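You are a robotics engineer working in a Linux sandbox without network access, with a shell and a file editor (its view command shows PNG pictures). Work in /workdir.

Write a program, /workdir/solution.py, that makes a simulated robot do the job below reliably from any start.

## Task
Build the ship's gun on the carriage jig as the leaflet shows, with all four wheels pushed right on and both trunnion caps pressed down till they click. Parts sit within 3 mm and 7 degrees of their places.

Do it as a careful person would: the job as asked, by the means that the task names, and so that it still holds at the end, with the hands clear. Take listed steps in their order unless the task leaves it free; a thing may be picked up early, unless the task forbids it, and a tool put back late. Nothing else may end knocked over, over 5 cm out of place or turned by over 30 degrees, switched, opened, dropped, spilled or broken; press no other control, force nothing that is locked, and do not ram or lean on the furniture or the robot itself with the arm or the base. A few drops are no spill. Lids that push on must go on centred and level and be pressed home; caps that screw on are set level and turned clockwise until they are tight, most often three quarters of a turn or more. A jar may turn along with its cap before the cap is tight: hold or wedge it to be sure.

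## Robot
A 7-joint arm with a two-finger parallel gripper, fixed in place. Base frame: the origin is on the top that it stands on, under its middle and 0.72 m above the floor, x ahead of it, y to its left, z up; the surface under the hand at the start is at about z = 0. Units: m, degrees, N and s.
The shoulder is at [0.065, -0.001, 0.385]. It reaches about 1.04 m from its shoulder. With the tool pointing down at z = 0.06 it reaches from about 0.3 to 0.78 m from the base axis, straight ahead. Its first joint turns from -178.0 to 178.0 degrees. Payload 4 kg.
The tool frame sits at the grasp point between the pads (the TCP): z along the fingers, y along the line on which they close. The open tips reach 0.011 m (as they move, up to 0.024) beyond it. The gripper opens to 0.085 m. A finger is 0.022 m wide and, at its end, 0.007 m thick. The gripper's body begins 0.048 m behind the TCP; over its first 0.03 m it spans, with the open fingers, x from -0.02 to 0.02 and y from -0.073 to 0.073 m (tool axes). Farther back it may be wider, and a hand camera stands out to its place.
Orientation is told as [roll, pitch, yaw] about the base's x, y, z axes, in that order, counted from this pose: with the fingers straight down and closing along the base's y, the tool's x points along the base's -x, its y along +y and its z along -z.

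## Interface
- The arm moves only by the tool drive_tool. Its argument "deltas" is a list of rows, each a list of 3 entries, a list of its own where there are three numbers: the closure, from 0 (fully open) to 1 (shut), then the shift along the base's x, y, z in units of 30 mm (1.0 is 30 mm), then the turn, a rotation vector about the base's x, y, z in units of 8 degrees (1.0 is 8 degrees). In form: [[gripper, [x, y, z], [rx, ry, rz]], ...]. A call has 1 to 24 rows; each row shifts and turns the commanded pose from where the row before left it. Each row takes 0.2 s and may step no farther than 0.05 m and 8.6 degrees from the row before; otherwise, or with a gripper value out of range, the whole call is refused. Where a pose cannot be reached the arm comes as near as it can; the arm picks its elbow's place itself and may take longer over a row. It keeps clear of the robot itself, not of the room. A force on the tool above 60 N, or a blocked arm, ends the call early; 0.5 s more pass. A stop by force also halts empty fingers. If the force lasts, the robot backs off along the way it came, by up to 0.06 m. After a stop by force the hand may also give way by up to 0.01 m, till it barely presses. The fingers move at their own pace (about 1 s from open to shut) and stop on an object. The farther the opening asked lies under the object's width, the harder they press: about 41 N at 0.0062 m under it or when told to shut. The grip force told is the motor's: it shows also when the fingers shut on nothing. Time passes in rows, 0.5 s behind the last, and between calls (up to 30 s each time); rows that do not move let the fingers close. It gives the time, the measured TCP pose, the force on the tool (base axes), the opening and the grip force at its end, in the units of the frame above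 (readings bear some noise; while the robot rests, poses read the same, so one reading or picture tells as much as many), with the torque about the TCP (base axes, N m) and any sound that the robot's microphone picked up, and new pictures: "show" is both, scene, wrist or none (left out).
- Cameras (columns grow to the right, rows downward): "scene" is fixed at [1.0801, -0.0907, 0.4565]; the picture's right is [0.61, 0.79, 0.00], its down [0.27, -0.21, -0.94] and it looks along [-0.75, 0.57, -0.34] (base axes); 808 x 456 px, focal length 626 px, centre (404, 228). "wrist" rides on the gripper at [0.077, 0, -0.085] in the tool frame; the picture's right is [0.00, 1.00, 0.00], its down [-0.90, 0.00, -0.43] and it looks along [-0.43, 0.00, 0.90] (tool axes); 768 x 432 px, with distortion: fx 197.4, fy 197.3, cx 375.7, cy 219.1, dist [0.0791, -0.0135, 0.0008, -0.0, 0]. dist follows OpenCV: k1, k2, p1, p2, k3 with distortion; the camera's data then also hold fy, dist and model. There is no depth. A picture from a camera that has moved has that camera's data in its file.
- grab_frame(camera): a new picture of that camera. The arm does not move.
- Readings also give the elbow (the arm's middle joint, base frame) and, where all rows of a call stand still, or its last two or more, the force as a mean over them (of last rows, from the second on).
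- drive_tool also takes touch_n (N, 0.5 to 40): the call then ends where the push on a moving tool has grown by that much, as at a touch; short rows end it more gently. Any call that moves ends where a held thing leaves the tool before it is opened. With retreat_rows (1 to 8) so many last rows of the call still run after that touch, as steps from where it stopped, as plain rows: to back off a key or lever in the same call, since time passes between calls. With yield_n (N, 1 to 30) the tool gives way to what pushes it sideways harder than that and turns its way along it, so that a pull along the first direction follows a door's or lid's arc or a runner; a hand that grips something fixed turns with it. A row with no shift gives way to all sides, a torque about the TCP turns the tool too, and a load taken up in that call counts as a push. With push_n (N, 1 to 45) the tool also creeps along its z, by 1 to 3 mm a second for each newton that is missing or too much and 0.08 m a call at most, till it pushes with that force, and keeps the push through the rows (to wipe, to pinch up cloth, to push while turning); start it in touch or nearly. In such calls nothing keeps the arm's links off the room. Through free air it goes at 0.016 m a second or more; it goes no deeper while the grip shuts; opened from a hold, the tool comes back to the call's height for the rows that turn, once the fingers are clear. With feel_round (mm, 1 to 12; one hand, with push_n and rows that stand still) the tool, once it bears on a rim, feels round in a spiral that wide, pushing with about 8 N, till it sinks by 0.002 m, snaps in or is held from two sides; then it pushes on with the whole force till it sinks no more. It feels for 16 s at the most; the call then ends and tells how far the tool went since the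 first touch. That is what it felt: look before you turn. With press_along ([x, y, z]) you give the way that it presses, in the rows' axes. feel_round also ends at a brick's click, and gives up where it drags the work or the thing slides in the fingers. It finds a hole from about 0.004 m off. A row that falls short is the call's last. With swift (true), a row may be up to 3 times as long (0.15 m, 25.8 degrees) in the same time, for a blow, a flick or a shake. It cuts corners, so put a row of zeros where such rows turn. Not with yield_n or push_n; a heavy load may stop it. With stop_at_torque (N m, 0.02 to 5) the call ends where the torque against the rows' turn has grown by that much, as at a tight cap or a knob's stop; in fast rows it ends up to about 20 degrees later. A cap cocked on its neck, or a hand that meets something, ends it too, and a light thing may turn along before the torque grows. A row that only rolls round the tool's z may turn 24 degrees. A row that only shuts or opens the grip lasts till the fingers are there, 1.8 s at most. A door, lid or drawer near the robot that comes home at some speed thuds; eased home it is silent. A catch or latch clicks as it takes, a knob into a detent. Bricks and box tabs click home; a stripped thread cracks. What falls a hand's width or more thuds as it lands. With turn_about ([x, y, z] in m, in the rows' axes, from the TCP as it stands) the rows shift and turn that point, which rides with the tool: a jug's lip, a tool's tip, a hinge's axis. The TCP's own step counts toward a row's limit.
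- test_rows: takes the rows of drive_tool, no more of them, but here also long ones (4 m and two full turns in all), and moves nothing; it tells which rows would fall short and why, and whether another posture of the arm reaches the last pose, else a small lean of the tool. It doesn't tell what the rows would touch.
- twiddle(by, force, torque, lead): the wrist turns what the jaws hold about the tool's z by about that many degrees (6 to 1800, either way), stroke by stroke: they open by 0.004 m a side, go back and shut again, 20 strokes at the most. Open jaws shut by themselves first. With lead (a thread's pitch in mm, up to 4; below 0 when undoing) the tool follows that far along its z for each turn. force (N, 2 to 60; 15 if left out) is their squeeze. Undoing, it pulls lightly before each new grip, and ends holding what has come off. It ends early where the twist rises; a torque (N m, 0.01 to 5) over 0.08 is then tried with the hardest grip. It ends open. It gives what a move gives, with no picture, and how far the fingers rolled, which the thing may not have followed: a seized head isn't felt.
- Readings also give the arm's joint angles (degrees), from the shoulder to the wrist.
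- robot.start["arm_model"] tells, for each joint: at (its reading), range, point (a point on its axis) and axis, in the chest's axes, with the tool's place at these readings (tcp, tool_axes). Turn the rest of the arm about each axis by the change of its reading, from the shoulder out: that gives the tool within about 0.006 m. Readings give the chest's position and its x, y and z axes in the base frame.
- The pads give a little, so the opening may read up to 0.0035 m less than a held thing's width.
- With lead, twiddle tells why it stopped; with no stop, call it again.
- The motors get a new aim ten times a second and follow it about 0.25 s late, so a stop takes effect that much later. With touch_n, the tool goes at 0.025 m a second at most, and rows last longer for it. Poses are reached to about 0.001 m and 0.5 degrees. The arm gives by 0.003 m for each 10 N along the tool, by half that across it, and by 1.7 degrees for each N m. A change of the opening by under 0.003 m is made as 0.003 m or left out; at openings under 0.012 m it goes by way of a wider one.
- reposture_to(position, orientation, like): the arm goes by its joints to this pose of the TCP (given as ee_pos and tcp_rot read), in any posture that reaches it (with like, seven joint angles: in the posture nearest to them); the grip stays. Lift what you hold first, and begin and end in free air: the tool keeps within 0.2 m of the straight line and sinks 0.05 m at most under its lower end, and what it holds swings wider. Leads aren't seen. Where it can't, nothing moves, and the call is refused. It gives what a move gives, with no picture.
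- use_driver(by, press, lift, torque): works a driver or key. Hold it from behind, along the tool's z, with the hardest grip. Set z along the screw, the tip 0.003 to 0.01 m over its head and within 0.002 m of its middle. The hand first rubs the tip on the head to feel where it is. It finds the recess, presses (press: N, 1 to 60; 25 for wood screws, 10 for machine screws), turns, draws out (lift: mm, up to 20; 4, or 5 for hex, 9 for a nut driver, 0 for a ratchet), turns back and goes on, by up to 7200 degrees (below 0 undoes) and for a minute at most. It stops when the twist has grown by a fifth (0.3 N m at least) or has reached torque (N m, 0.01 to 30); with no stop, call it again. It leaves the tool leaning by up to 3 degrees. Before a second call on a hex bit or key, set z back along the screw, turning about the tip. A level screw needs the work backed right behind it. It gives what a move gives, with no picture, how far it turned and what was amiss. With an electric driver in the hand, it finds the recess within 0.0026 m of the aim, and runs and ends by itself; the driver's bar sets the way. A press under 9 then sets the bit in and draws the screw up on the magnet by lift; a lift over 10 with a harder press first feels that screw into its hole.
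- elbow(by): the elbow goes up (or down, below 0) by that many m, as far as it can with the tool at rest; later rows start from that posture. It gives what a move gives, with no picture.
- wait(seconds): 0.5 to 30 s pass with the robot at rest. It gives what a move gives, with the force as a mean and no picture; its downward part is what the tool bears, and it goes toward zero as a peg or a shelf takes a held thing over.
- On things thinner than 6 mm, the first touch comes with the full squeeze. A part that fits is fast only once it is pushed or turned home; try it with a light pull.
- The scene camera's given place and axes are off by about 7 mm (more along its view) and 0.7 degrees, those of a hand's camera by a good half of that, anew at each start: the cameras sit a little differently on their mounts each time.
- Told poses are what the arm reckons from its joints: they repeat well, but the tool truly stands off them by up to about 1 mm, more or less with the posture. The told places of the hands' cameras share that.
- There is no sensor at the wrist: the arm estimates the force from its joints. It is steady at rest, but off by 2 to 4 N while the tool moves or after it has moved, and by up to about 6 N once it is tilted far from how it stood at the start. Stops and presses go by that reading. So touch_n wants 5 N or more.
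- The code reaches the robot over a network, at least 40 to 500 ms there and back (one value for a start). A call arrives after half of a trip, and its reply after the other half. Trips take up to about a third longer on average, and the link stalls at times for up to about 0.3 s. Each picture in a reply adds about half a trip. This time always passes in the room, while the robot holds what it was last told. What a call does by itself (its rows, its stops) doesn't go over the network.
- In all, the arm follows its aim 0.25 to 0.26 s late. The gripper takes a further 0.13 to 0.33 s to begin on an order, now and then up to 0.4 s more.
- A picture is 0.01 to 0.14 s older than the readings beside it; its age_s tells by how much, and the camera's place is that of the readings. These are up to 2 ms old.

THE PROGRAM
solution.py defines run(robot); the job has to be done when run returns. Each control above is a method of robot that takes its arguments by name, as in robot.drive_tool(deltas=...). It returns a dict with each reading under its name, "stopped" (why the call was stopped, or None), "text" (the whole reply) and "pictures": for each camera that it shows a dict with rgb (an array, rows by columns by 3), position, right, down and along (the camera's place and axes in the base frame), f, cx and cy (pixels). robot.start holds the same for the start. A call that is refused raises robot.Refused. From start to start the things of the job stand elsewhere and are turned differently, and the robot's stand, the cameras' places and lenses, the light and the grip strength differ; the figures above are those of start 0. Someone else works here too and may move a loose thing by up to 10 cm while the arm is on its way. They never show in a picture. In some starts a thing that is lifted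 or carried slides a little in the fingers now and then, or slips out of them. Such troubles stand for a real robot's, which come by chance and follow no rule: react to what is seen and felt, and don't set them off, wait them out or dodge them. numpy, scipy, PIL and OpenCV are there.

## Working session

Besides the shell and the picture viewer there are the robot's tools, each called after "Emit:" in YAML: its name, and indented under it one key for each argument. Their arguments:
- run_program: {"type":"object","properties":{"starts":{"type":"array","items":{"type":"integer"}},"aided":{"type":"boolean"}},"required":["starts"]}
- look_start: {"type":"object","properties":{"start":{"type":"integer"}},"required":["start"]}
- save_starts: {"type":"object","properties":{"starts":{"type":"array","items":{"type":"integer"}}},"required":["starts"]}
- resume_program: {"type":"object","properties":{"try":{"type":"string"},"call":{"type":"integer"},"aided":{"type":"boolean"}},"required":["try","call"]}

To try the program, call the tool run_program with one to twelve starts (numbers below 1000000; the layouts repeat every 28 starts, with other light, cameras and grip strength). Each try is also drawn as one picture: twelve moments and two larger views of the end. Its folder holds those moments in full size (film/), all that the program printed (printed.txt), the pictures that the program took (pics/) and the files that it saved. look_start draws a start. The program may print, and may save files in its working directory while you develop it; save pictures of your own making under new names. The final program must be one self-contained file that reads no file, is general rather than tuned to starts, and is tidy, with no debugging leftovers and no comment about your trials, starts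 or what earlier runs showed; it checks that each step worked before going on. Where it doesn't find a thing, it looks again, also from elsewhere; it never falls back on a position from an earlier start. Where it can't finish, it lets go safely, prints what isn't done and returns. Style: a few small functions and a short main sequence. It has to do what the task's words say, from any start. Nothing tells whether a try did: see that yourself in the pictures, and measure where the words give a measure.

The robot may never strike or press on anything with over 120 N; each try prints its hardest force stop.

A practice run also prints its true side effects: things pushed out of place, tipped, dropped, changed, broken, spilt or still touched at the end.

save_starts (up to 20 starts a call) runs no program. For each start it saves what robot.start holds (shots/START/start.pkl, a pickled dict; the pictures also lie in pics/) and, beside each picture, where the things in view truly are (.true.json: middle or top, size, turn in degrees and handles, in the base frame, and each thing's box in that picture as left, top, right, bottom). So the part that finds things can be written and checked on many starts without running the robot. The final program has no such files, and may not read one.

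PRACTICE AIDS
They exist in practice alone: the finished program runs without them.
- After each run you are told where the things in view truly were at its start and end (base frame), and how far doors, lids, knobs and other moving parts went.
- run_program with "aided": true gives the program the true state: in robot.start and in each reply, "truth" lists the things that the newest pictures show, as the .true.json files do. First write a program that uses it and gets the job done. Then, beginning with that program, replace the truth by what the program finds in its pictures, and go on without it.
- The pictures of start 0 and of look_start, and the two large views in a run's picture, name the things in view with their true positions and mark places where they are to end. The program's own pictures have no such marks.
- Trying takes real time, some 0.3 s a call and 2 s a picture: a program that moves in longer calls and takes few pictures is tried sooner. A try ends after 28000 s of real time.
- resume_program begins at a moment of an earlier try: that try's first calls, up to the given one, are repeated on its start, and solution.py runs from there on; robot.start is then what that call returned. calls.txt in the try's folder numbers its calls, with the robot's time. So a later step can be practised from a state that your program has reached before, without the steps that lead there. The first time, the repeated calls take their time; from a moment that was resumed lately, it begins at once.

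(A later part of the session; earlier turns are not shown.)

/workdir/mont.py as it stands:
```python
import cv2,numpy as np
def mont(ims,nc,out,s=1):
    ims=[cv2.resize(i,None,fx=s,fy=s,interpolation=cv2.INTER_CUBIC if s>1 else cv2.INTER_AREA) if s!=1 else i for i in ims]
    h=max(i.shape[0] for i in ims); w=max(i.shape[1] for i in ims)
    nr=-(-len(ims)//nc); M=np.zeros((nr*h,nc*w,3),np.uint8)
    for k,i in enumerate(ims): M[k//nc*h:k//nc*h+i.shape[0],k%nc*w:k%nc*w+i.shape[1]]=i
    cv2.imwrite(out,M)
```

```bash
cd /workdir; cat src/a_geom.py src/b_hand.py
```

```text
"""Builds the ship's gun on the carriage jig, in the order of the leaflet.

Lengths are in mm, angles in degrees, and a pose is a 4 x 4 matrix. Parts are found by
fitting their shapes to the hand camera's pictures, which are calibrated on the mat's grid.
"""
import itertools
from dataclasses import dataclass
from functools import lru_cache

import cv2
import numpy as np
from scipy.optimize import least_squares
from scipy.spatial import ConvexHull
from scipy.spatial.transform import Rotation


class Mishap(Exception):
    """Something went wrong that is worth another try."""


class Replan(Exception):
    """A part lies differently from how it was thought to."""


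class Unfinished(Exception):
    """A step could not be done."""


# ---------------------------------------------------------------- poses

X, Y, Z = np.eye(3)


def shift(x=0.0, y=0.0, z=0.0):
    pose = np.eye(4)
    pose[:3, 3] = x, y, z
    return pose


def turn(axis, degrees=1.0):
    pose = np.eye(4)
    pose[:3, :3] = cv2.Rodrigues(np.radians(degrees) * np.asarray(axis, float))[0]
    return pose


def nudge(vector):
    """The pose of a shift (first three numbers) and a rotation vector (last three)."""
    return shift(*vector[:3]) @ turn(vector[3:6])


def rotation_vector(pose):
    return np.degrees(Rotation.from_matrix(pose[:3, :3]).as_rotvec())


def offset(a, b):
    """The nudge that leads from pose a to pose b, in the axes of a."""
    between = inv(a) @ b
    return np.r_[between[:3, 3], rotation_vector(between)]


def displacement(a, b):
    """The shift and the turn that lead from pose a to pose b, in the base's axes."""
    return np.r_[(b - a)[:3, 3], rotation_vector(b @ inv(a))]


def displaced(pose, change):
    return shift(*pose[:3, 3] + change[:3]) @ turn(change[3:]) @ shift(*-pose[:3, 3]) @ pose


def inv(pose):
    return np.linalg.inv(pose)


def apply(pose, points):
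    return np.asarray(points) @ pose[:3, :3].T + pose[:3, 3]


def norm(vectors):
    return np.linalg.norm(vectors, axis=-1)


def unit(vectors):
    return vectors / (norm(vectors)[..., None] + 1e-12)


def wrap(degrees):
    return (degrees + 180) % 360 - 180


def heading(vector):
    return np.degrees(np.arctan2(vector[1], vector[0]))


# ---------------------------------------------------------------- shapes

def triangulate(outline):
    """Cuts a counter-clockwise polygon into triangles, ear by ear."""
    def left(a, b, c):
        (x1, y1), (x2, y2) = outline[b] - outline[a], outline[c] - outline[a]
        return x1 * y2 - x2 * y1

    rest, faces = list(range(len(outline))), []
    while len(rest) > 2:
        a, b, c = rest[:3]
        covered = (min(left(a, b, p), left(b, c, p), left(c, a, p)) > -1e-9 for p in rest[3:])
        if len(rest) == 3 or (left(a, b, c) > 1e-9 and not any(covered)):
            faces.append((a, b, c))
            del rest[1]
        else:
            rest.append(rest.pop(0))
    return faces


def prism(outline, half):
    """Triangles of a counter-clockwise (x, z) outline drawn out to y = +-half."""
    outline = np.array(outline, float)
    near, far = (np.insert(outline, 1, y, axis=1) for y in (-half, half))
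    faces = []
    for a, b, c in triangulate(outline):
        faces += [near[[a, b, c]], far[[c, b, a]]]
    for b in range(len(outline)):
        faces += [[near[b - 1], far[b - 1], far[b]], [near[b - 1], far[b], near[b]]]
    return np.array(faces)


def lathe(outline, sides=32):
    """Triangles of an (x, radius) outline, given towards +x, spun round the x axis."""
    angles = 2 * np.pi * (np.arange(sides) + 0.5) / sides
    rings = np.array([np.c_[np.full(sides, x), r * np.cos(angles), r * np.sin(angles)]
                      for x, r in outline])
    a, b = rings[:-1], rings[1:]
    a2, b2 = np.roll(a, -1, 1), np.roll(b, -1, 1)
    return np.concatenate([np.stack([a, a2, b2], 2), np.stack([a, b2, b], 2)]).reshape(-1, 3, 3)


def block(x0, x1, y0, y1, z0, z1):
    return prism([(x0, z0), (x1, z0), (x1, z1), (x0, z1)], (y1 - y0) / 2) + Y * (y0 + y1) / 2


def notch(middle, width, level, depth, chamfer=1.2):
    """Outline of a chamfered notch, towards +x; it is cut upwards for a positive depth."""
    a, b, lip = middle - width / 2, middle + width / 2, level + np.sign(depth) * chamfer
    return [(a - chamfer, level), (a, lip), (a, level + depth),
            (b, level + depth), (b, lip), (b + chamfer, level)]


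def mirrored(outline):
    return [(-x, r) for x, r in outline[::-1]] + outline


def crosswise(faces):
    """Turns triangles so that what ran along x runs along y."""
    return apply(turn(Z, 90), faces)


class Shape:
    """A solid: its triangles, points on its skin, and points along its edges."""

    def __init__(self, *pieces, spacing=1.5):
        faces = np.concatenate(pieces)
        normals = np.cross(faces[:, 1] - faces[:, 0], faces[:, 2] - faces[:, 0])
        keep = norm(normals) > 1e-6
        self.faces, self.normals = faces[keep], unit(normals[keep])
        self.low, self.high = faces.min((0, 1)), faces.max((0, 1))
        self.middle = (self.low + self.high) / 2
        self.radius = norm(self.high - self.middle)
        self._sample_edges(spacing)
        self._sample_skin(norm(normals[keep]) / 2, spacing)

    def _sample_edges(self, spacing):
        owner, rows = {}, []
        for face, normal in zip(self.faces.round(5), self.normals):
            for a, b in zip(face, np.roll(face, -1, 0)):
                owner[tuple(a), tuple(b)] = normal
        for (a, b), normal in owner.items():
            other = owner.get((b, a), -normal)
            if a < b and normal @ other < 0.9999:
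                step = np.subtract(b, a)
                count = max(1, round(norm(step) / spacing))
                rows += [(a + step * (k + 0.5) / count, unit(step), normal, other)
                         for k in range(count)]
        self.edge, self.along, self.left, self.right = np.array(rows).transpose(1, 0, 2)
        self.sharp = (self.left * self.right).sum(1) < 0.6

    def _sample_skin(self, areas, spacing):
        random = np.random.default_rng(0)
        face = random.choice(len(areas), int(2 * areas.sum() / spacing ** 2), p=areas / areas.sum())
        inner = np.einsum("nk,nkd->nd", random.dirichlet([1, 1, 1], len(face)), self.faces[face])
        self.skin, self.skin_normals = inner, self.normals[face]
        points = np.vstack([self.edge[self.sharp], self.faces.reshape(-1, 3), inner])
        self.hull = points[np.unique((points / 2).round(), axis=0, return_index=True)[1]]


# ---------------------------------------------------------------- the kit

AXLE = Shape(
    crosswise(prism([(-30, 0), *notch(0, 40.4, 0, 3), (30, 0), (30, 20),
                     *notch(20, 9.8, 20, -5, 0.6)[::-1], *notch(-20, 9.8, 20, -5, 0.6)[::-1],
                     (-30, 20)], 7)),
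    crosswise(lathe(mirrored([(29, 4.4), (42, 4.4), (45, 2.9), (45, 0)]))) + 10 * Z)
PIN = apply(turn(Y, -90), lathe([(46, 0), (46, 1.5), (51, 1.5), (53, 0.4), (53, 0)], 12))
CHEEK = Shape(
    prism([(-63, 0), *notch(-43, 14.4, 0, 5), *notch(45, 14.4, 0, 5), (63, 0), (63, 47),
           *notch(37, 10.6, 47, -9, 0.5)[::-1], (7, 47), (7, 39), (-9, 39), (-9, 31), (-25, 31),
           (-25, 23), (-41, 23), (-41, 16), (-63, 16)], 4.55), PIN + 25 * X, PIN + 49 * X)
WHEEL = Shape(crosswise(lathe([(-5, 4.6), (-5, 15.8), (5, 15.8), (5, 4.6), (-5, 4.6)], 48)))
QUOIN = Shape(
    prism([(-20, 0), *notch(0, 14.4, 0, 5), (20, 0), (20, 13), (-4, 23), (-20, 23)], 11),
    lathe([(-30.3, 0), (-30.3, 1.5), (-28.4, 3.5), (-26, 3.6), (-23.4, 2), (-19, 2)], 16) + 17 * Z)
BARREL = Shape(
    lathe([(-101.6, 0), (-101.6, 1.8), (-99.6, 4.2), (-96.6, 4.9), (-93.6, 4.3), (-91.6, 2.5),
           (-89.4, 2.8), (-85.3, 14.7), (-81, 14.8), (-79, 13.6), (-42, 12.8), (11, 11.8), (16, 11),
           (70, 8.8), (76, 8.7), (83, 10.7), (87.4, 9.7), (87.4, 0)]),
    crosswise(lathe(mirrored([(24, 5), (24, 0)]))), spacing=2)
CAP = Shape(prism([(-17, 0), (-5.5, 0), (-4.5, 1.3), (4.5, 1.3), (5.5, 0), (17, 0), (17, 5),
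                   *[(7.2 * np.cos(a), 2.3 + 7.2 * np.sin(a))
                     for a in np.radians(np.linspace(22, 158, 11))], (-17, 5)], 4.6), spacing=1)
JIG = Shape(
    prism([(-62, 9), (62, 9), (62, 35), *notch(44, 14.4, 35, -7)[::-1],
           *notch(-44, 14.4, 35, -7)[::-1], (-62, 35)], 20),
    block(-74.5, 74.5, -49.5, 49.5, 0, 9.8), spacing=2.5)

# The board's frame has its origin in the middle of its top, with x along its length.
BOARD_HALF = np.array([340.0, 165.0])
BOARD_THICKNESS = 9.0
GRID = 20.0
HOLDERS = Shape(
    *[block(-241, -191, y + side, y + side + 5, 0, 10) for y in (55, 110) for side in (-9.8, 4.8)],
    *[block(x - 20, x + 20, y + side, y + side + 5, 0, 6)
      for x in (140, 202) for y in (-40, -95) for side in (-10.2, 5.2)],
    *[block(x + side, x + side + 5, y - 10, y + 10, 0, 6)
      for x in (140, 202) for y in (-40, -95) for side in (-20, 15)],
    *[block(x - 3, x + 3, y - 3, y + 3, 0, 7) for x in (264.5, 285.5) for y in (-40, -95)],
    *[block(x - 2, x + 2, y - 4, y + 4, 0, 21) for x in (223, 237.5) for y in (60, 100)],
    *[block(221, 239.5, y - 4, y + 4, 0, 14) for y in (60, 100)],
    block(142, 150, 74, 86, 0, 4), spacing=2)


# ---------------------------------------------------------------- the hand and the arm

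FULL_GAP = 85.0
DOWN = np.diag([-1.0, 1.0, -1.0, 1.0])


def tip(gap):
    """How far the finger tips reach beyond the TCP at an opening."""
    return np.sqrt(57.5 ** 2 - (gap / 2 - 5.5) ** 2) - 33


class Cloud:
    """Points, sorted into cells so that the far ones are soon passed over."""

    def __init__(self, points, cell=14.0):
        keys = np.floor(points / cell) @ [1e6, 1e3, 1]
        order = np.argsort(keys)
        self.points = points[order]
        self.cells = [*np.unique(keys[order], return_index=True)[1], len(points)]
        self.samples, self.span = self.points[self.cells[:-1]], cell * 3 ** 0.5


class Solids:
    """Convex pieces, each given by its corners."""

    def __init__(self, pieces):
        planes = [np.unique(ConvexHull(piece).equations.round(5), axis=0) for piece in pieces]
        most = max(map(len, planes))
        self.planes = np.stack([np.resize(p, (most, 4)) for p in planes], 1).reshape(-1, 4)
        self.pieces = pieces
        spokes = [(a + b) / 2 for piece in pieces for a, b in itertools.product(piece, piece)]
        self.points = np.unique(np.round(spokes, 2), axis=0)

    def distances(self, points, pose=np.eye(4)):
        """How far each point is from the pieces at a pose, negative inside."""
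        planes = (self.planes @ inv(pose)).astype(np.float32)
        heights = planes[:, :3] @ points.T.astype(np.float32)
        heights += planes[:, 3:]
        return heights.reshape(-1, len(self.pieces), len(points)).max(0).min(0)

    def distance(self, cloud, pose, enough):
        """How far a cloud is from the pieces at a pose, if that is less than enough."""
        rough = self.distances(cloud.samples, pose)
        close = np.flatnonzero(rough < min(rough.min(), enough) + cloud.span)
        if len(close) == 0 or rough.min() < 0:
            return rough.min()
        points = np.vstack([cloud.points[cloud.cells[k]:cloud.cells[k + 1]] for k in close])
        return self.distances(points, pose).min()


def corners(x0, x1, y0, y1, z0, z1):
    return np.array(list(itertools.product((x0, x1), (y0, y1), (z0, z1))), float)


@lru_cache(None)
def hand_shape(gap):
    """The hand at an opening, in the tool's frame: fingers and links first, then the body."""
    y, z, elbow = gap / 2, tip(gap), (55 + gap / 12, -63 - gap * 0.28)
    links = [(11, [(y, z), (y + 7.5, z), (y + 7.5, z - 38), (y, z - 38)]),
             (13.5, [(y + 1, z - 31), (y + 9, z - 28), (y + 31, z - 46), (y + 31, z - 57),
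                     (y + 1, z - 50)]),
             (19.5, [(y + 1, z - 41), (y + 10, z - 37), (y + 15, z - 46), (20, -82), (6, -76)]),
             (14, [(y + 19, z - 50), (y + 31, z - 46), (elbow[0] + 8, elbow[1] + 2),
                   (elbow[0] + 6, elbow[1] - 7), (30, -92), (30, -76)])]
    pieces = [np.array([(x, side * a, b) for x in (-half, half) for a, b in outline])
              for half, outline in links for side in (-1, 1)]
    return Solids(pieces + [corners(-20, 20, -38, 38, -90, -48), corners(-62, 40, -42, 42, -150, -76),
                            corners(60, 105, -17, 17, -125, -76), corners(-48, 90, -48, 48, -190, -150),
                            corners(-48, 48, -48, 48, -355, -190)])


class Kinematics:
    """The arm's joints for a tool pose, in the posture with the elbow on top."""

    def __init__(self, start):
        model = start["arm_model"]
        chest = shift(*np.multiply(start["chest position"], 1000))
        chest[:3, :3] = np.transpose(start["chest axes"])
        self.at = np.array(model["at"])
        self.points = apply(chest, np.multiply(model["point"], 1000))
        self.axes = unit(np.array(model["axis"]) @ chest[:3, :3].T)
        tool = shift(*np.multiply(model["tcp"], 1000))
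        tool[:3, :3] = Rotation.from_matrix(np.transpose(model["tool_axes"])).as_matrix()
        self.tool = chest @ tool
        self.base = np.r_[self.points[0, :2], self.points[1, 2]]

    def forward(self, joints):
        """The tool's pose, and each joint's point and axis."""
        pose, points, axes = np.eye(4), [], []
        for point, axis, angle in zip(self.points, self.axes, joints - self.at):
            points.append(apply(pose, point))
            axes.append(pose[:3, :3] @ axis)
            step = turn(axis, angle)
            step[:3, 3] = point - step[:3, :3] @ point
            pose = pose @ step
        return pose @ self.tool, np.array(points), np.array(axes)

    def wrist(self, goal):
        """Where the wrist is from the shoulder, and the share of the arm's length that this takes."""
        upper, lower, hand = norm(np.diff([*self.points[1::2], self.tool[:3, 3]], axis=0))
        wrist = apply(goal, -Z * hand) - self.base
        return wrist, norm(wrist - 5 * unit(wrist * [1, 1, 0])) / (upper + lower)

    def within_reach(self, goal):
        return 0.335 < self.wrist(goal)[1] < 0.982

    def drawn_in(self, goal):
        """A pose, brought towards the shoulder if it is too far off."""
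        wrist, share = self.wrist(goal)
        level = wrist * [1, 1, 0]
        return shift(*-level * max(0, 1 - 0.98 / share) * (norm(wrist) / norm(level)) ** 2) @ goal

    def solve(self, goal):
        """The joints at a tool pose, or None where it is out of reach."""
        if not self.within_reach(goal):
            return None
        wrist = self.wrist(goal)[0]
        bearing = heading(wrist)
        joints = np.array([bearing, 45, 0, 80, 0, 55, wrap(heading(goal[:3, 0]) - bearing)])
        free = [0, 1, 3, 4, 5, 6]
        for _ in range(40):
            tool, points, axes = self.forward(joints)
            error = np.r_[(goal - tool)[:3, 3] / 5, rotation_vector(goal @ inv(tool))]
            if norm(error) < 0.3:
                return wrap(joints)
            slopes = np.c_[np.radians(np.cross(axes, tool[:3, 3] - points)) / 5, axes][free].T
            step = np.linalg.solve(slopes.T @ slopes + 0.003 * np.eye(6), slopes.T @ error)
            joints[free] += step * min(1, 30 / abs(step).max())
        return None

    def strain(self, goal):
        """A cost for a pose that grows as the joints near their ends."""
        joints = self.solve(goal)
        if joints is None or (abs(joints) > [165, 120, 90, 144.5, 75, 108, 158]).any():
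            return np.inf
        return (max(0, abs(joints[6]) - 110) / 20 + max(0, abs(joints[4]) - 40) / 15
                + max(0, 35 - joints[3]) / 12 + max(0, joints[3] - 138) / 6)

    def winding(self, goal):
        """The tool's spin, counted through the joints and so not wrapped."""
        joints = self.solve(goal)
        return joints[0] + joints[6] - 0.5 * joints[4]


def lean_and_spin(pose):
    """Splits a tool's orientation into its lean from straight down and its spin."""
    axis = np.cross(-Z, pose[:3, 2])
    lean = unit(axis) * np.degrees(np.arctan2(norm(axis), -pose[2, 2]))
    return lean, heading((turn(-lean) @ pose @ DOWN)[:3, 0])


class Arm:
    """Moves the tool, and keeps the commanded pose and the latest readings."""

    def __init__(self, robot):
        self.robot, self.reply = robot, robot.start
        self.kinematics = Kinematics(robot.start)
        self.drift, self.clicks = np.zeros(6), 0
        self.aim = self.pose
        self.closure = 1 - min(self.gap / FULL_GAP, 1)

    @property
    def told(self):
        pose = shift(*np.multiply(self.reply["ee_pos"], 1000))
        pose[:3, :3] = Rotation.from_euler("xyz", self.reply["tcp_rot"], degrees=True).as_matrix()
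        return pose @ DOWN

    @property
    def pose(self):
        return displaced(self.told, self.drift)

    def correct(self, pose):
        """Takes note of where the tool is seen to be, evening out the readings' noise."""
        change = 0.7 * displacement(self.pose, pose)
        self.aim, self.drift = displaced(self.aim, change), self.drift + change

    @property
    def gap(self):
        return self.reply["finger_gap"] * 1000

    @property
    def force(self):
        return np.array(self.reply["contact_force"])

    def listen(self, reply):
        self.clicks += any(word in str(reply.get("heard")) for word in ("snap", "click"))
        return reply

    def follow(self, poses, **options):
        """Drives through poses, one to a row. Returns whether it got to the end."""
        for first in range(0, len(poses), 24):
            chain = [self.aim] + poses[first:first + 24]
            rows = [[float(self.closure), ((b - a)[:3, 3] / 30).tolist(),
                     (rotation_vector(b @ inv(a)) / 8).tolist()] for a, b in zip(chain, chain[1:])]
            self.reply = self.listen(self.robot.drive_tool(deltas=rows, show="none", **options))
            self.aim = chain[-1]
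            if self.reply["stopped"] or "out of reach" in self.reply["text"]:
                self.aim = self.pose
                return False
        return True

    def route(self, start, goal, step=40.0):
        """Poses on the straight way to a goal, spinning the way that the last joint allows."""
        (lean0, spin0), (lean1, spin1) = lean_and_spin(start), lean_and_spin(goal)
        spin = wrap(spin1 - spin0)
        if abs(spin) > 15 and self.kinematics.solve(goal) is not None:
            now = self.reply["joint angles"]
            wanted = self.kinematics.winding(goal) - (now[0] + now[6] - 0.8 * now[2] - 0.5 * now[4])
            spin = wanted + wrap(spin - wanted)
        way = (goal - start)[:3, 3]
        count = int(np.ceil(max(norm(way) / step, (abs(spin) + norm(lean1 - lean0)) / 8) - 1e-6))
        return [shift(*(start[:3, 3] + t * way)) @ turn(lean0 + t * (lean1 - lean0))
                @ turn(Z, spin0 + t * spin) @ DOWN for t in np.arange(1, count + 1) / count]

    def move(self, goal, step=40.0, **options):
        return self.follow(self.route(self.aim, goal, step), **options)

    def settle(self, goal, within, way=Z):
        """Moves to a pose close by, and makes up for what the joints miss it by across the way."""
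        self.move(goal, 8)
        for _ in range(6):
            miss = displacement(self.pose, goal)
            note(None, "settle", _, miss)
            if max(norm(np.cross(miss[:3], way)), abs(miss[:3] @ way) / 2, norm(miss[3:])) < within:
                break
            self.follow([displaced(goal, 0.7 * miss.clip(-3, 3))])
            self.aim = goal

    def open_to(self, gap):
        self.closure = 1 - np.clip(gap / FULL_GAP, 0, 1)
        self.follow([self.aim])

    def picture(self, camera="wrist"):
        return self.listen(self.robot.grab_frame(camera=camera))["pictures"][camera]
```

```bash
cd /workdir; cat src/bb_kinds.py src/c_view.py src/f_plan.py
```

```text
# ---------------------------------------------------------------- kinds of parts

@dataclass(eq=False)
class Grip:
    """The tool's pose in a part's frame. Only a firm grip will do for fitting the part."""
    tool: np.ndarray
    width: float
    cost: float
    firm: bool


def grips(width, frames, pitches, depths, sides=(0,), firm=True):
    """Grips that close along the frames' y axes, with the tips a depth past their origins."""
    return [Grip(frame @ turn(Y, pitch) @ DOWN @ shift(side, 0, depth - tip(width)) @ flip, width,
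                 0.3 * rank + 3 * (depths[0] - depth) / (abs(depths[0]) + 2) + abs(side) / 8, firm)
            for rank, frame in enumerate(frames) for pitch in pitches for depth in depths
            for side in sides for flip in (SAME, FLIP)]


@dataclass(eq=False)
class Kind:
    """A sort of part.

    Rests are the ways in which it can lie, upright first. Twins are the turns that leave it
    the same. Entry is how far it slides into its seat.
    """
    name: str
    count: int
    shape: Shape
    colour: str
    rests: tuple = ()
    twins: tuple = ()
    entry: float = 0
    grips: tuple = ()

    def __post_init__(self):
        self.grips = [grip for grip in self.grips
                      if hand_shape(round(grip.width + 6)).distances(self.shape.hull, grip.tool).min() > 0.5]


@dataclass(eq=False)
class Seat:
    """A part's pose in the jig's frame, and the way from there to where it is offered up."""
    name: str
    kind: Kind
    pose: np.ndarray
    way: np.ndarray


@dataclass(eq=False)
class Part:
    """A part on the bench. It has a seat once it is fitted."""
    kind: Kind
    pose: np.ndarray
    seat: Seat = None

    @property
    def middle(self):
        return apply(self.pose, self.kind.shape.middle)


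def turns(axis, *angles):
    return tuple(turn(axis, angle) for angle in angles)


SAME, FLIP, ACROSS = turns(Z, 0, 180, 90)
UPRIGHT = (0, 8, -8, 15, -15, 23, -23, 30, -30, 45, -45)
CORNERWISE = (35, -35, 45, -45, 55, -55, 135, -135)

AXLES = Kind(
    "axletree", 2, AXLE, "wood", turns(Y, 0, 90, -90, 180), (SAME, FLIP), 10,
    grips(14, [shift(z=20) @ ACROSS], UPRIGHT, (8.2, 6.5, 5, 3.5))
    + grips(60, [shift(z=10)], CORNERWISE, (-6,), firm=False)
    + grips(17, [shift(z=11.5) @ turn(Y, a) @ ACROSS for a in (90, -90)], UPRIGHT, (4, 1), firm=False))
CHEEKS = Kind(
    "cheek", 2, CHEEK, "red", turns(Y, 0, 90) + turns(X, 90, -90), (SAME,), 10,
    grips(9, [shift(x, 0, 39) for x in (14, 22, 30)], UPRIGHT, (20, 16, 12, 8))
    + grips(47, [shift(15, 0, 23.5) @ side @ shift(z=-3.2) for side in turns(X, 90, -90)],
            (-35, -45, -55), (0,), (11, -11), firm=False))
WHEELS = Kind(
    "wheel", 4, WHEEL, "wood", turns(X, 0, 90, -90),
    tuple(flip @ roll for flip in (SAME, FLIP) for roll in turns(Y, *range(0, 360, 15))), 15,
    grips(31, [ACROSS], (0, 10, 20, 30, 45), (7, 4.5), (0, 3, -3, 6, -6))
    + grips(31, [ACROSS], (45, 55, 35), (2.5, 1), (7.5, -7.5), firm=False))
QUOINS = Kind(
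    "quoin", 1, QUOIN, "yellow", turns(X, 0, 90, -90, 180) + turns(Y, 157.4, 90), (SAME,), 18,
    grips(22, [shift(x, 0, 23) for x in (-11, -13)], UPRIGHT, (10, 8, 6, 4))
    + grips(22, [shift(z=11)], range(-135, 181, 45), (2, -2), firm=False)
    + grips(50, [shift(-5, 0, z) @ ACROSS for z in (10, 14)], CORNERWISE, (0, -2), firm=False))
BARRELS = Kind(
    "barrel", 1, BARREL, "black", turns(Y, 1.5), (SAME,), 15,
    grips(26.5, [shift(x) @ roll for x in (-59.5, -66) for roll in turns(X, 0, 10, -10, 20, -20)],
          UPRIGHT, (8, 6, 4))
    + grips(25, [shift(x) @ roll for roll in turns(X, 0, 20, -20) for x in (-25, -33, -41, 22)],
            UPRIGHT, (6,), firm=False))
CAPS = Kind(
    "trunnion cap", 2, CAP, "yellow", turns(X, 0, 90, -90) + turns(Y, 163, -163), (SAME, FLIP), 6,
    grips(34, [shift(z=5) @ ACROSS], UPRIGHT[:7], (3.7, 2.7), (0, 3, -3, 5, -5))
    + grips(9, [shift(z=5)], UPRIGHT, (3.7, 1, -1), firm=False)
    + grips(34, [shift(z=2.5) @ ACROSS], CORNERWISE, (1, -0.5), (0, 8, -8), firm=False))
JIGS = Kind("jig", 1, JIG, "pale", (SAME,), (SAME, FLIP))
FIXTURES = Kind("holders", 1, HOLDERS, "pale")
KINDS = JIGS, CHEEKS, BARRELS, QUOINS, CAPS, AXLES, WHEELS

# The leaflet's order. The jig's x runs towards the muzzle.
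SEATS = (
    Seat("front axletree", AXLES, shift(44, 0, 25), Z),
    Seat("rear axletree", AXLES, shift(-44, 0, 25), Z),
    Seat("left cheek", CHEEKS, shift(-1, 20, 35), Z),
    Seat("right cheek", CHEEKS, shift(-1, -20, 35), Z),
    Seat("front right wheel", WHEELS, shift(44, -35, 35), -Y),
    Seat("rear right wheel", WHEELS, shift(-44, -35, 35), -Y),
    Seat("front left wheel", WHEELS, shift(44, 35, 35), Y),
    Seat("rear left wheel", WHEELS, shift(-44, 35, 35), Y),
    Seat("quoin", QUOINS, shift(-44, 0, 40), Z),
    Seat("barrel", BARRELS, shift(36, 0, 78), Z),
    Seat("left trunnion cap", CAPS, shift(36, 20, 82), Z),
    Seat("right trunnion cap", CAPS, shift(36, -20, 82), Z))


# ---------------------------------------------------------------- pictures

@lru_cache(None)
def lens_maps(fx, fy, cx, cy, distortion, size):
    matrix = np.array([[fx, 0, cx], [0, fy, cy], [0, 0, 1]])
    return cv2.initUndistortRectifyMap(matrix, np.array(distortion), None, matrix, size, cv2.CV_32FC1)


def sample(image, pixels):
    """The image's values at an array of (column, row) places."""
    grid = pixels.reshape(len(pixels), -1, 2).astype(np.float32)
    values = cv2.remap(image, grid, None, cv2.INTER_LINEAR, borderMode=cv2.BORDER_REPLICATE)
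    return values.reshape(pixels.shape[:-1] + image.shape[2:])


class View:
    """An undistorted picture, with the camera's pose and the hand's."""

    def __init__(self, picture, tool=None, gap=FULL_GAP):
        self.focal = np.array([picture["f"], picture.get("fy", picture["f"])])
        self.centre = np.array([picture["cx"], picture["cy"]])
        self.size = picture["rgb"].shape[1::-1]
        maps = lens_maps(*self.focal, *self.centre, tuple(picture.get("dist", [0] * 5)), self.size)
        self.rgb = cv2.remap(picture["rgb"].astype(np.float32), *maps, cv2.INTER_CUBIC)
        self.told = shift(*np.multiply(picture["position"], 1000))
        axes = np.transpose([picture["right"], picture["down"], picture["along"]])
        self.told[:3, :3] = Rotation.from_matrix(axes).as_matrix()
        self.camera, self.tool, self.gap = self.told, tool, gap
        self.inside = ((maps[0] > 2) & (maps[0] < self.size[0] - 3)
                       & (maps[1] > 2) & (maps[1] < self.size[1] - 3))
        self.clear = self.inside.astype(np.float32)
        red, green, blue = np.log(cv2.GaussianBlur(self.rgb, (0, 0), 0.7).clip(0) + 4).transpose(2, 0, 1)
        self.tint = np.dstack([red - green, green - blue, green])

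    def project(self, points, camera=None):
        local = apply(inv(self.camera if camera is None else camera), points)
        return local[..., :2] / np.maximum(local[..., 2:], 5) * self.focal + self.centre

    def on_level(self, pixels, height):
        """The points at a height that are seen at the pixels."""
        flat = (pixels - self.centre) / self.focal
        rays = np.insert(flat, 2, 1, axis=-1) @ self.camera[:3, :3].T
        return self.camera[:3, 3] + rays * ((self.camera[2, 3] - height)
                                            / np.maximum(-rays[..., 2:], 1e-3))

    def sees(self, points):
        """Which points lie in the picture and are not behind the hand."""
        pixels = self.project(points)
        inside = ((pixels > 0) & (pixels < np.array(self.size) - 1)).all(-1)
        ahead = apply(inv(self.camera), points)[..., 2] > 10
        return inside & ahead & (sample(self.clear, pixels) > 0.99)

    def mask_hand(self):
        self.clear = self.inside.astype(np.float32)
        for piece in hand_shape(round(self.gap)).pieces[:9]:
            outline = cv2.convexHull(self.project(apply(self.tool, piece)).astype(np.float32))
            cv2.fillConvexPoly(self.clear, (outline * 16).astype(np.int32), 0, shift=4)


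# ---------------------------------------------------------------- the board

def find_board(view):
    """The board's rough pose: the rectangle that holds most blue, with the red cheeks at -x."""
    cell = 8.0
    ticks = np.arange(-1200, 1200, cell)
    ground = np.dstack([*np.meshgrid(ticks, ticks), np.full((len(ticks),) * 2, BOARD_THICKNESS)])
    seen, tint = view.sees(ground), sample(view.tint, view.project(ground))
    tint -= np.median(view.tint, axis=(0, 1))
    blue = (-tint[..., 0] - tint[..., 1] > 0.2) & (tint[..., 2] > -1.1)
    votes = np.where(seen, np.where(blue, 1.0, -0.5), 0).astype(np.float32)
    best = (0, None)
    for yaw in np.arange(0, 180, 2.0):
        kernel = np.zeros((101, 101), np.float32)
        outline = cv2.boxPoints(((50, 50), tuple(2 * BOARD_HALF / cell - 1), yaw))
        cv2.fillConvexPoly(kernel, (outline * 16).astype(np.int32), 1, shift=4)
        _, score, _, (column, row) = cv2.minMaxLoc(cv2.filter2D(votes, -1, kernel) / kernel.sum())
        if score > best[0]:
            best = score, shift(ticks[column], ticks[row], BOARD_THICKNESS) @ turn(Z, yaw)
    score, board = best
    if score < 0.2:
        return None
    local = apply(inv(board), ground)
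    red = seen & (tint[..., 0] - tint[..., 1] > 0.6) & (abs(local[..., :2]) < BOARD_HALF).all(-1)
    if not red.any():
        return None
    return board if np.median(local[red][:, 0]) < 0 else board @ turn(Z, 180)


def peaks(profiles):
    """The place, between samples, and the height of each row's highest value."""
    rows, top = np.arange(len(profiles)), profiles[:, 1:-1].argmax(1) + 1
    before, at, after = (profiles[rows, top + k] for k in (-1, 0, 1))
    return top + (0.5 * (before - after) / np.minimum(before - 2 * at + after, -1e-9)).clip(-1, 1), at


def blur_rows(profiles, sigma):
    return cv2.GaussianBlur(profiles, (2 * int(3 * sigma) + 1, 1), sigma, borderType=cv2.BORDER_REPLICATE)


@lru_cache(None)
def board_lines(outline):
    """Points on the board's outline or on its grid lines, and the way across the line at each."""
    points, across = [], []
    for axis, other in ((X, Y), (Y, X)):
        half, other_half = BOARD_HALF @ axis[:2], BOARD_HALF @ other[:2]
        ticks = GRID * np.arange(-20, 21)
        lines = (-half, half) if outline else ticks[abs(ticks) < half - 10]
        for line, place in itertools.product(lines, ticks[abs(ticks + 10) < other_half - 8] + 10):
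            points.append(line * axis + place * other)
            across.append(axis * (np.sign(line) if outline else 1))
    return np.array(points), np.array(across)


def board_marks(view, board, mat, reach, outline=False):
    """Finds the board's outline, or its grid lines, within reach of where they should be.

    Returns points on the lines, the pixels found for them, and the lines' normals in the picture.
    """
    points, across = board_lines(outline)
    placed = apply(board, points)
    near = view.sees(placed) & (norm(placed - view.camera[:3, 3]) < (900 if outline else 330))
    if not near.any():
        return np.zeros((0, 3)), np.zeros((0, 2)), np.zeros((0, 2))
    points, across, along = points[near], across[near], np.cross(Z, across[near])
    steps = np.linspace(-reach, reach, 61)
    patch = apply(board, points[:, None, None] + steps[:, None, None] * across[:, None, None]
                  + np.linspace(-7, 7, 11)[:, None] * along[:, None, None])
    tint = sample(view.tint, view.project(patch)) - mat
    warmth = tint[..., 0] + tint[..., 1]
    if outline:
        place, height = peaks(np.gradient(blur_rows(warmth.clip(0.05, 0.27).mean(2), 1.0), axis=1))
        good = (height > 0.015) & (abs(np.median(warmth[:, :10], axis=(1, 2))) < 0.12)
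    else:
        level = tint[..., 2].mean(2)
        place, height = peaks(blur_rows(level, 15 / reach) - blur_rows(level, 60 / reach))
        good = (height > 0.008) & (abs(warmth.mean(2)).max(1) < 0.12)
    good &= view.sees(patch).all((1, 2))
    found = points + np.interp(place, np.arange(61), steps)[:, None] * across
    pixels = view.project(apply(board, found))
    tangents = unit(view.project(apply(board, found + along)) - pixels)
    return points[good], pixels[good], tangents[good] @ [[0, 1], [-1, 0]]


def mat_tint(views, board):
    spots = apply(board, 0.85 * board_lines(False)[0])
    return np.median(np.vstack([sample(view.tint, view.project(spots))[view.sees(spots)]
                                for view in views]), axis=0)


def mark_misses(view, marks, board, camera):
    points, pixels, normals = marks
    return ((view.project(apply(board, points), camera) - pixels) * normals).sum(1)


def calibrate(views, board, mat):
    """Fits the camera's seat on the hand and the board's pose to the views.

    Returns both, and the middling error in pixels that is left.
    """
    values = np.zeros(9)
    spread = np.array([10, 10, 10, 1, 1, 1, 100, 100, 10])

    def placed(values):
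        return board @ shift(*values[6:8]) @ turn(Z, values[8])

    for reach, outline in ((45, True), (25, True), (12, True), (7, False), (4, False)):
        marks = [board_marks(view, placed(values), mat, reach, outline) for view in views]

        def errors(values):
            return np.concatenate([values / spread] + [
                mark_misses(view, found, placed(values), view.told @ nudge(values))
                for view, found in zip(views, marks)])

        solution = least_squares(errors, values, loss="soft_l1", f_scale=1.0 if outline else 0.4)
        values = solution.x
        for view in views:
            view.camera = view.told @ nudge(values)
    error = np.median(abs(solution.fun)) if len(solution.fun) > 300 else np.inf
    return nudge(values), placed(values), error


def find_mount(views):
    """The camera's told pose on the tool. The readings' own level offset is left out."""
    rows = np.vstack([np.c_[view.tool[:3, :3], X, Y] for view in views])
    spans = np.concatenate([(view.told - view.tool)[:3, 3] for view in views])
    mount = shift(*np.linalg.lstsq(rows, spans, rcond=None)[0][:3])
    turned = Rotation.from_matrix([(inv(view.tool) @ view.told)[:3, :3] for view in views])
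    mount[:3, :3] = turned.mean().as_matrix()
    return mount


def register(view, board, mat):
    """The camera's pose by the grid that the view shows. With little grid it stays as it is."""
    marks = board_marks(view, board, mat, 5)
    spread = np.array([4, 4, 4, 0.6, 0.6, 0.6])
    solution = least_squares(
        lambda values: np.r_[mark_misses(view, marks, board, view.camera @ nudge(values)), values / spread],
        np.zeros(6), loss="soft_l1", f_scale=0.3)
    good = (abs(solution.fun) < 0.5).sum() > max(25, 0.6 * len(solution.fun))
    return view.camera @ nudge(solution.x * good)


# ---------------------------------------------------------------- choosing a grip

APPROACH = 32


@dataclass(eq=False)
class Plan:
    """A grip, the twin of the part that it takes, the pose to put it in, and the openings."""
    cost: float
    grip: Grip
    twin: np.ndarray
    goal: np.ndarray
    open_before: float
    open_after: float


def lean_cost(pose):
    return (np.degrees(np.arccos(np.clip(-pose[..., 2, 2], -1, 1))) / 18) ** 2


def pose_cost(bench, part, pose, grip, way, obstacles):
    """The cost of gripping a part at a pose, and the opening to use there.

    The open hand comes or goes along its fingers; with the part it goes or comes by the way.
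    """
    def least_room(gap, tools):
        room = 3.0
        for tool in tools:
            if room > 0.9:
                room = min(room, bench.clearance(tool, hand_shape(round(gap)), obstacles, room))
        return room

    tool, kinematics = pose @ grip.tool, bench.arm.kinematics
    along_fingers = [tool @ shift(z=-APPROACH * t) for t in (0, 0.4, 1)]
    along_way = [shift(*way * t) @ tool for t in (0, 0.4, 1)]
    if all(map(kinematics.within_reach, along_fingers + along_way)):
        shut = least_room(grip.width, along_way)
        for spare in (14, 9, 6) if shut > 0.9 else ():
            room = min(shut, least_room(grip.width + spare, along_fingers))
            if room > min(shut - 0.3, 0.3 + spare / 9):
                return 0.6 * (3 - room) + (14 - spare) / 8 + kinematics.strain(tool), grip.width + spare
    return np.inf, 0


def cheapest(bench, part, poses, grip, way, obstacles, limit):
    """Of the poses of a part, the one at which a grip costs least: cost, index and opening."""
    leans, best = lean_cost(poses @ grip.tool), (np.inf, None, 0)
    for index in np.argsort(leans):
        if leans[index] >= min(limit, best[0] - 0.2, 11):
            break
        cost, gap = pose_cost(bench, part, poses[index], grip, way, obstacles)
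        if cost + leans[index] < best[0]:
            best = cost + leans[index], index, gap
    return best


def way_out(bench, part):
    """How to take a part from where it is: outwards for a wheel on its stub, otherwise up."""
    x, y, z = apply(inv(bench.jig.pose), part.middle)
    if part.kind is WHEELS and np.hypot(abs(x) - 44, z - 35) < 3.5 and 30 < abs(y) < 50:
        return bench.jig.pose[:3, 1] * (np.sign(y) * 60 - y)
    return 20 * Z


def plan_move(bench, part, goals, way, firm):
    """The best way to take a part to one of the goals, coming in by the way; None if there is none."""
    kind, obstacles, out, best = part.kind, bench.obstacles(part), way_out(bench, part), None
    starts, goals = part.pose @ np.array(kind.twins), np.array(goals)
    options = [(grip.cost, lean_cost(starts @ grip.tool).min(), lean_cost(goals @ grip.tool).min(), grip)
               for grip in kind.grips if grip.firm or not firm]
    for cost, start_lean, goal_lean, grip in sorted(options, key=lambda option: sum(option[:3])):
        limit = (best.cost - 0.25 if best else 30) - cost
        if start_lean + goal_lean >= limit:
            break
        putting, goal, after = cheapest(bench, part, goals, grip, way, obstacles, limit - start_lean)
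        taking, twin, before = cheapest(bench, part, starts, grip, out, obstacles, limit - putting)
        if taking + putting < limit:
            best = Plan(cost + taking + putting, grip, kind.twins[twin], goals[goal], before, after)
    return best


def free_spot(bench, part):
    """A clear place on the board, in easy reach and not far from the jig."""
    obstacles = bench.obstacles(part).samples[:, :2]
    spots = apply(bench.board, [(x, y, 0) for x in range(-240, 241, 20) for y in range(-110, 111, 20)])
    return max(spots, key=lambda spot: min(norm(obstacles - spot[:2]).min() - part.kind.shape.radius, 45)
               - abs(norm(spot[:2] - [60, 0]) - 500) / 8 - norm(spot - part.middle) / 30)


def resting_places(bench, part):
    """For each way of lying, upright first, the part's poses on a free spot."""
    spot = free_spot(bench, part)
    return [np.array([lying_at(part.kind, rest, yaw, spot, BOARD_THICKNESS) for yaw in range(0, 360, 30)])
            for rest in part.kind.rests]


def plan_regrip(bench, part):
    """A move to a free spot, from where the part is easier to take: upright if that can be."""
    plans = (plan_move(bench, part, goals, 20 * Z, firm=False) for goals in resting_places(bench, part))
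    return next(filter(None, plans), None)


def plan_release(bench):
    """A pose on a free spot in which the held part can be put down, and the opening to use."""
    part, grip = bench.held
    for goals in resting_places(bench, part):
        _, index, gap = cheapest(bench, part, goals, grip, 20 * Z, bench.obstacles(part), np.inf)
        if index is not None:
            return goals[index], gap
    return lying_at(part.kind, part.pose, 0, free_spot(bench, part), BOARD_THICKNESS), grip.width + 12
```

```bash
cd /workdir; cat dbg.py lg.py; cat t_plan.py; ls runs | tail -15; ls runs/020_start6
```

```text
import pickle, time, traceback
T0 = time.time(); SHOTS = []
QUIET = []
def note(*a):
    if a[0] is None: QUIET.append((NC[0], *a[1:])); return
    def f(x):
        if isinstance(x, np.ndarray): return np.array2string(x.round(1), precision=1, suppress_small=True, separator=' ', floatmode='fixed')
        if isinstance(x, (float, np.floating)): return f'{x:.2f}'
        return str(x)
    _print(f'{NC[0]:3d} p{len(SHOTS):<3d}', *map(f, a), file=NOTES, flush=True)
NOTES = open('x_notes.txt', 'w'); _print = print
def print(*a):
    note('PRINT', *a); _print(*a)
NC = [0]; BENCH = []
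MODEL = {'at': [77.67, 34.57, -8.74, 83.05, 5.56, 62.68, 92.55], 'range': [[-175.0, 175.0], [-126.0, 126.0], [-175.0, 175.0], [2.0, 145.0], [-175.0, 175.0], [-117.0, 117.0], [-175.0, 175.0]], 'point': [[0.06, 0.0, -0.1283], [0.0653, -0.0011, 0.0], [0.097, 0.1141, 0.1733], [0.1161, 0.2313, 0.347], [0.1181, 0.4171, 0.2523], [0.1221, 0.5112, 0.2039], [0.122, 0.5116, 0.0365]], 'axis': [[0.0, 0.0, 1.0], [-0.9769, 0.2135, 0.0], [-0.1212, -0.5543, -0.8234], [-0.9923, 0.0888, 0.0862], [-0.0398, -0.8886, 0.457], [-0.999, 0.0448, 0.0001], [0.0, -0.0022, 1.0]], 'slides': [False, False, False, False, False, False, False], 'tcp': [0.122, 0.5119, -0.1056], 'tool_axes': [[-1.0, 0.0003, 0.0], [0.0003, 1.0, 0.0022], [0.0, 0.0022, -1.0]]}
class Spy:
    def __init__(s, r): s.r = r; s.start = {'arm_model': MODEL, **r.start}; s.Refused = r.Refused
    def __getattr__(s, n):
        def call(**k):
            out = getattr(s.r, n)(**k); NC[0] += 1
            if out.get('stopped') and 'as much as was asked' not in str(out.get('stopped')) or 'out of reach' in out['text']: note('!!', out['ee_pos'], out['contact_force'], str(out.get('stopped'))[:90], 'REACH' * ('out of reach' in out['text']))
            if 'heard' in out['text']: note('HEARD', repr(out.get('heard')))
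            return out
        return call
_snap = Bench.snap
def snap(self):
    BENCH[:] = [self]
    r = self.arm.robot.grab_frame(camera='wrist'); p = r['pictures']['wrist']
    self.arm.picture = lambda camera='wrist': p
    v = _snap(self); del self.arm.picture
    q = dict(p); q['rgb'] = cv2.imencode('.png', p['rgb'])[1]
    SHOTS.append(dict(pic=q, tool=self.arm.told, gap=v.gap, truth=r.get('truth'), call=NC[0], held=self.held and (self.parts.index(self.held[0]), self.held[1].tool.copy(), self.held[1].width),
                      parts=[(x.kind.name, x.pose.copy(), x.seat and SEATS.index(x.seat)) for x in self.parts]))
    return v
Bench.snap = snap
def in_hand(view, part, seen):
    R = view.tool[:3, :3].T
    return np.r_[R @ (seen.middle - part.middle), R @ rotation_vector(seen.pose @ inv(part.pose))]
TRUE_NAMES = {'axletree': 'axletree', 'cheek': 'carriage cheek', 'wheel': 'carriage wheel', 'quoin': 'quoin', 'barrel': 'gun barrel', 'trunnion cap': 'trunnion cap'}
def true_in_hand(view, part):
    T = SHOTS[-1]['truth']; B = BENCH[0].board
    T = T['things'] if isinstance(T, dict) else T
    T = [t for t in T or [] if t['name'] == TRUE_NAMES[part.kind.name]]
    if not T: return None
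    c = B[:3, 3].copy(); yaw = round(heading(B[:3, 0]) / 45) * 45
    c[:2] = {135: (523, -43), 45: (488, 78)}.get(yaw, np.round(c[:2] / 10) * 10)
    M = B @ inv(shift(*c) @ turn(Z, yaw))
    t = min(T, key=lambda t: norm(np.array(t['centre']) * 1000 - part.middle))
    return np.r_[view.tool[:3, :3].T @ (apply(M, np.array(t['centre']) * 1000) - part.middle), t['tilt'] - np.degrees(np.arccos(min(1, part.pose[2, 2])))]
_search = Bench.search
def search(self, views):
    if not self.parts and self.arm.robot.start['time'] > 60:
        j = Part(JIGS, self.board @ shift(0, 35)); self.parts.append(refit(j, best_views(views, j.middle, 5), [], (9, 9, .01, .01, .01, 5), reaches=(9, 6, 3, 2))[0])
    _search(self, views)
Bench.search = search
_fb = find_board; RESUMED = []
def find_board(view):
    b = _fb(view)
    if b is not None and RESUMED and abs(wrap(heading(b[:3, 0]) - RESUMED[0])) > 90: b = b @ FLIP
    return b
_run = run
def run(robot):
    if robot.start['time'] > 60: RESUMED.append(globals().get('RESUME_YAW', 100))
    try:
        _run(Spy(robot))
    except Exception:
        print(traceback.format_exc()[-1200:])
    b = BENCH[0]
    if b.of_kind(JIGS): pickle.dump(b.jig.pose, open('x_jig.pkl', 'wb'))
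    pickle.dump(dict(shots=SHOTS, quiet=QUIET, seat=b.camera_seat, mount=b.mount, board=b.board, mat=b.mat), open('x_log.pkl', 'wb'))
    print('real', round(time.time() - T0), 'cpu', round(time.process_time()), 'calls', NC[0], 'pics', len(SHOTS))
from lib import *
import lib,pickle,glob,sys
from mont import mont
lib.note=lambda *a:None
KN={k.name:k for k in KINDS}
class Log:
    def __init__(s,run):
        s.dir=sorted(glob.glob(f'runs/{run}*'))[-1]
        d=pickle.load(open(s.dir+'/x_log.pkl','rb')); s.__dict__.update(d)
    def raw(s,k):
        h=s.shots[k]; p=dict(h['pic']); p['rgb']=cv2.imdecode(p['rgb'],1); return View(p,h['tool'],h['gap'])
    def view(s,k,raw=False):
        h=s.shots[k]; p=dict(h['pic']); p['rgb']=cv2.imdecode(p['rgb'],1)
        v=View(p,h['tool'],h['gap'])
        v.mask_hand(); s.camera_seat=s.seat
        if not hasattr(s,'mount'): s.mount=find_mount([s.raw(j) for j in range(11)])
        if s.mat is not None and not raw: Bench.prepare(s,v)
        v.parts=[Part(KN[n],P,SEATS[st] if isinstance(st,int) else None) for n,P,st in h['parts']]; v.held=h['held']; v.truth=h['truth']
        if v.held: v.parts[v.held[0]].pose=v.tool@inv(v.held[1])
        return v
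def draw(v,parts,c=None,half=(70,70),s=3,gamma=0.7):
    im=v.rgb.clip(0,255).astype(np.uint8)[...,::-1]; half=np.array(half)
    if c is None: o=np.zeros(2,int)
    else:
        u=v.project(c).round().astype(int).clip(0,[767,431]); o=u-half
        im=np.pad(im,((300,300),(300,300),(0,0)))[o[1]+300:o[1]+300+2*half[1],o[0]+300:o[0]+300+2*half[0]]
    im=cv2.resize(im,None,fx=s,fy=s,interpolation=cv2.INTER_CUBIC)
    im=(255*(im/255.)**gamma).astype(np.uint8)
    for p in parts:
        _,px,n,out=visible_edges(v,p,[q for q in parts if q is not p])
        for q,oo in zip(((px-o+0.5)*s-0.5).round().astype(int),out):
            if 0<=q[0]<im.shape[1] and 0<=q[1]<im.shape[0]: im[q[1],q[0]]=(0,255,0) if oo else (255,255,0)
    return im
def show(run,ks,nc=3,out='v/a.png',half=(130,100),s=2,over=True,at=(0,0,20)):
    L=Log(run); ims=[]
    for k in ks:
        v=L.view(k); im=draw(v,v.parts if over else [],None if half is None else apply(v.tool,at),half or (0,0),s)
        cv2.putText(im,str(k),(3,15),0,.55,(0,255,255),1); ims.append(im)
    mont(ims,nc,out)
import sys,time,pickle,types
from lib import *
import lib
from tab import things
KD={'axletree':AXLES,'carriage cheek':CHEEKS,'carriage wheel':WHEELS,'quoin':QUOINS,'gun barrel':BARRELS,'trunnion cap':CAPS,'carriage jig':JIGS}
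def world(s):
    d=pickle.load(open(f'shots/{s}/start.pkl','rb')); b=Bench(types.SimpleNamespace(start=d))
    L=things(s); ch=[t for t in L if t['name']=='carriage cheek']; y=ch[0]['yaw']
    c=np.mean([t['centre'] for t in ch],0)*1000
    b.board=shift(c[0],c[1],9)@turn(Z,y)@shift(216,-82.5); b.room=room_shape(b.board)
    b.parts=[Part(JIGS,b.board@shift(0,35))]
    for t in L:
        k=KD.get(t['name'])
        if k in(None,JIGS): continue
        R=turn(Z,t['yaw'])
        if t['tilt']==90: R=R@(turn(Y,90) if k is AXLES else turn(X,90))
        elif k is BARRELS: R=R@turn(X,t['tilt'])
        elif t['tilt']:
            opts=[R@turn(X if k is AXLES else Y,sg*t['tilt']) for sg in(1,-1)]
            C=shift(*np.array(t['centre'])*1000)
            R=max(opts,key=lambda R:b.room.distances(apply(C@R@shift(*-k.shape.middle),k.shape.hull)).min())
        P=shift(*np.array(t['centre'])*1000)@R@shift(*-k.shape.middle); p=Part(k,P)
        b.parts.append((resting(p) if k is not BARRELS and t['tilt'] in(0,90) else None) or p)
    return b
lib.note=lambda *a:None
def lean(P): return round(norm(lean_and_spin(P)[0]))
if __name__=='__main__':
  for s in map(int,sys.argv[1:]):
    b=world(s); jig=b.jig; o=f'{s}:'; t0=time.time()
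    for seat in SEATS:
      kind=seat.kind
      for _ in range(3):
        loose=[p for p in b.of_kind(kind) if p.seat is None]
        if not loose: break
        goals=[jig.pose@seat.pose@t for t in kind.twins]
        plans=[(plan_move(b,p,goals,jig.pose[:3,:3]@seat.way*(kind.entry+18),True),p) for p in loose]
        plan,p=min(plans,key=lambda p:p[0].cost if p[0] else np.inf); tag=''
        if plan is None: plan=plan_regrip(b,p); tag='R'
        if plan is None: o+=f' {kind.name[:2]}:NONE{p.middle[:2].round()}'; p.pose=goals[0]; p.seat=seat; break
        if tag or plan.cost>4: o+=f" {tag}{kind.name[:2]}:{plan.cost:.1f}/{lean(p.pose@plan.twin@plan.grip.tool)}/{lean(plan.goal@plan.grip.tool)}"
        p.pose=plan.goal
        if not tag: p.seat=seat; break
    print(o,f'{time.time()-t0:.0f}s',b.board[:2,3].round(),round(heading(b.board[:3,0])),flush=True)
018_start0
018_start1
018_start6
018_start7
019_start6
020_start1
020_start10
020_start12
020_start15
020_start17
020_start19
020_start2
020_start4
020_start6
020_start8
calls.txt
film
film.png
pics
printed.txt
solution.py
x_jig.pkl
x_log.pkl
x_notes.txt
```

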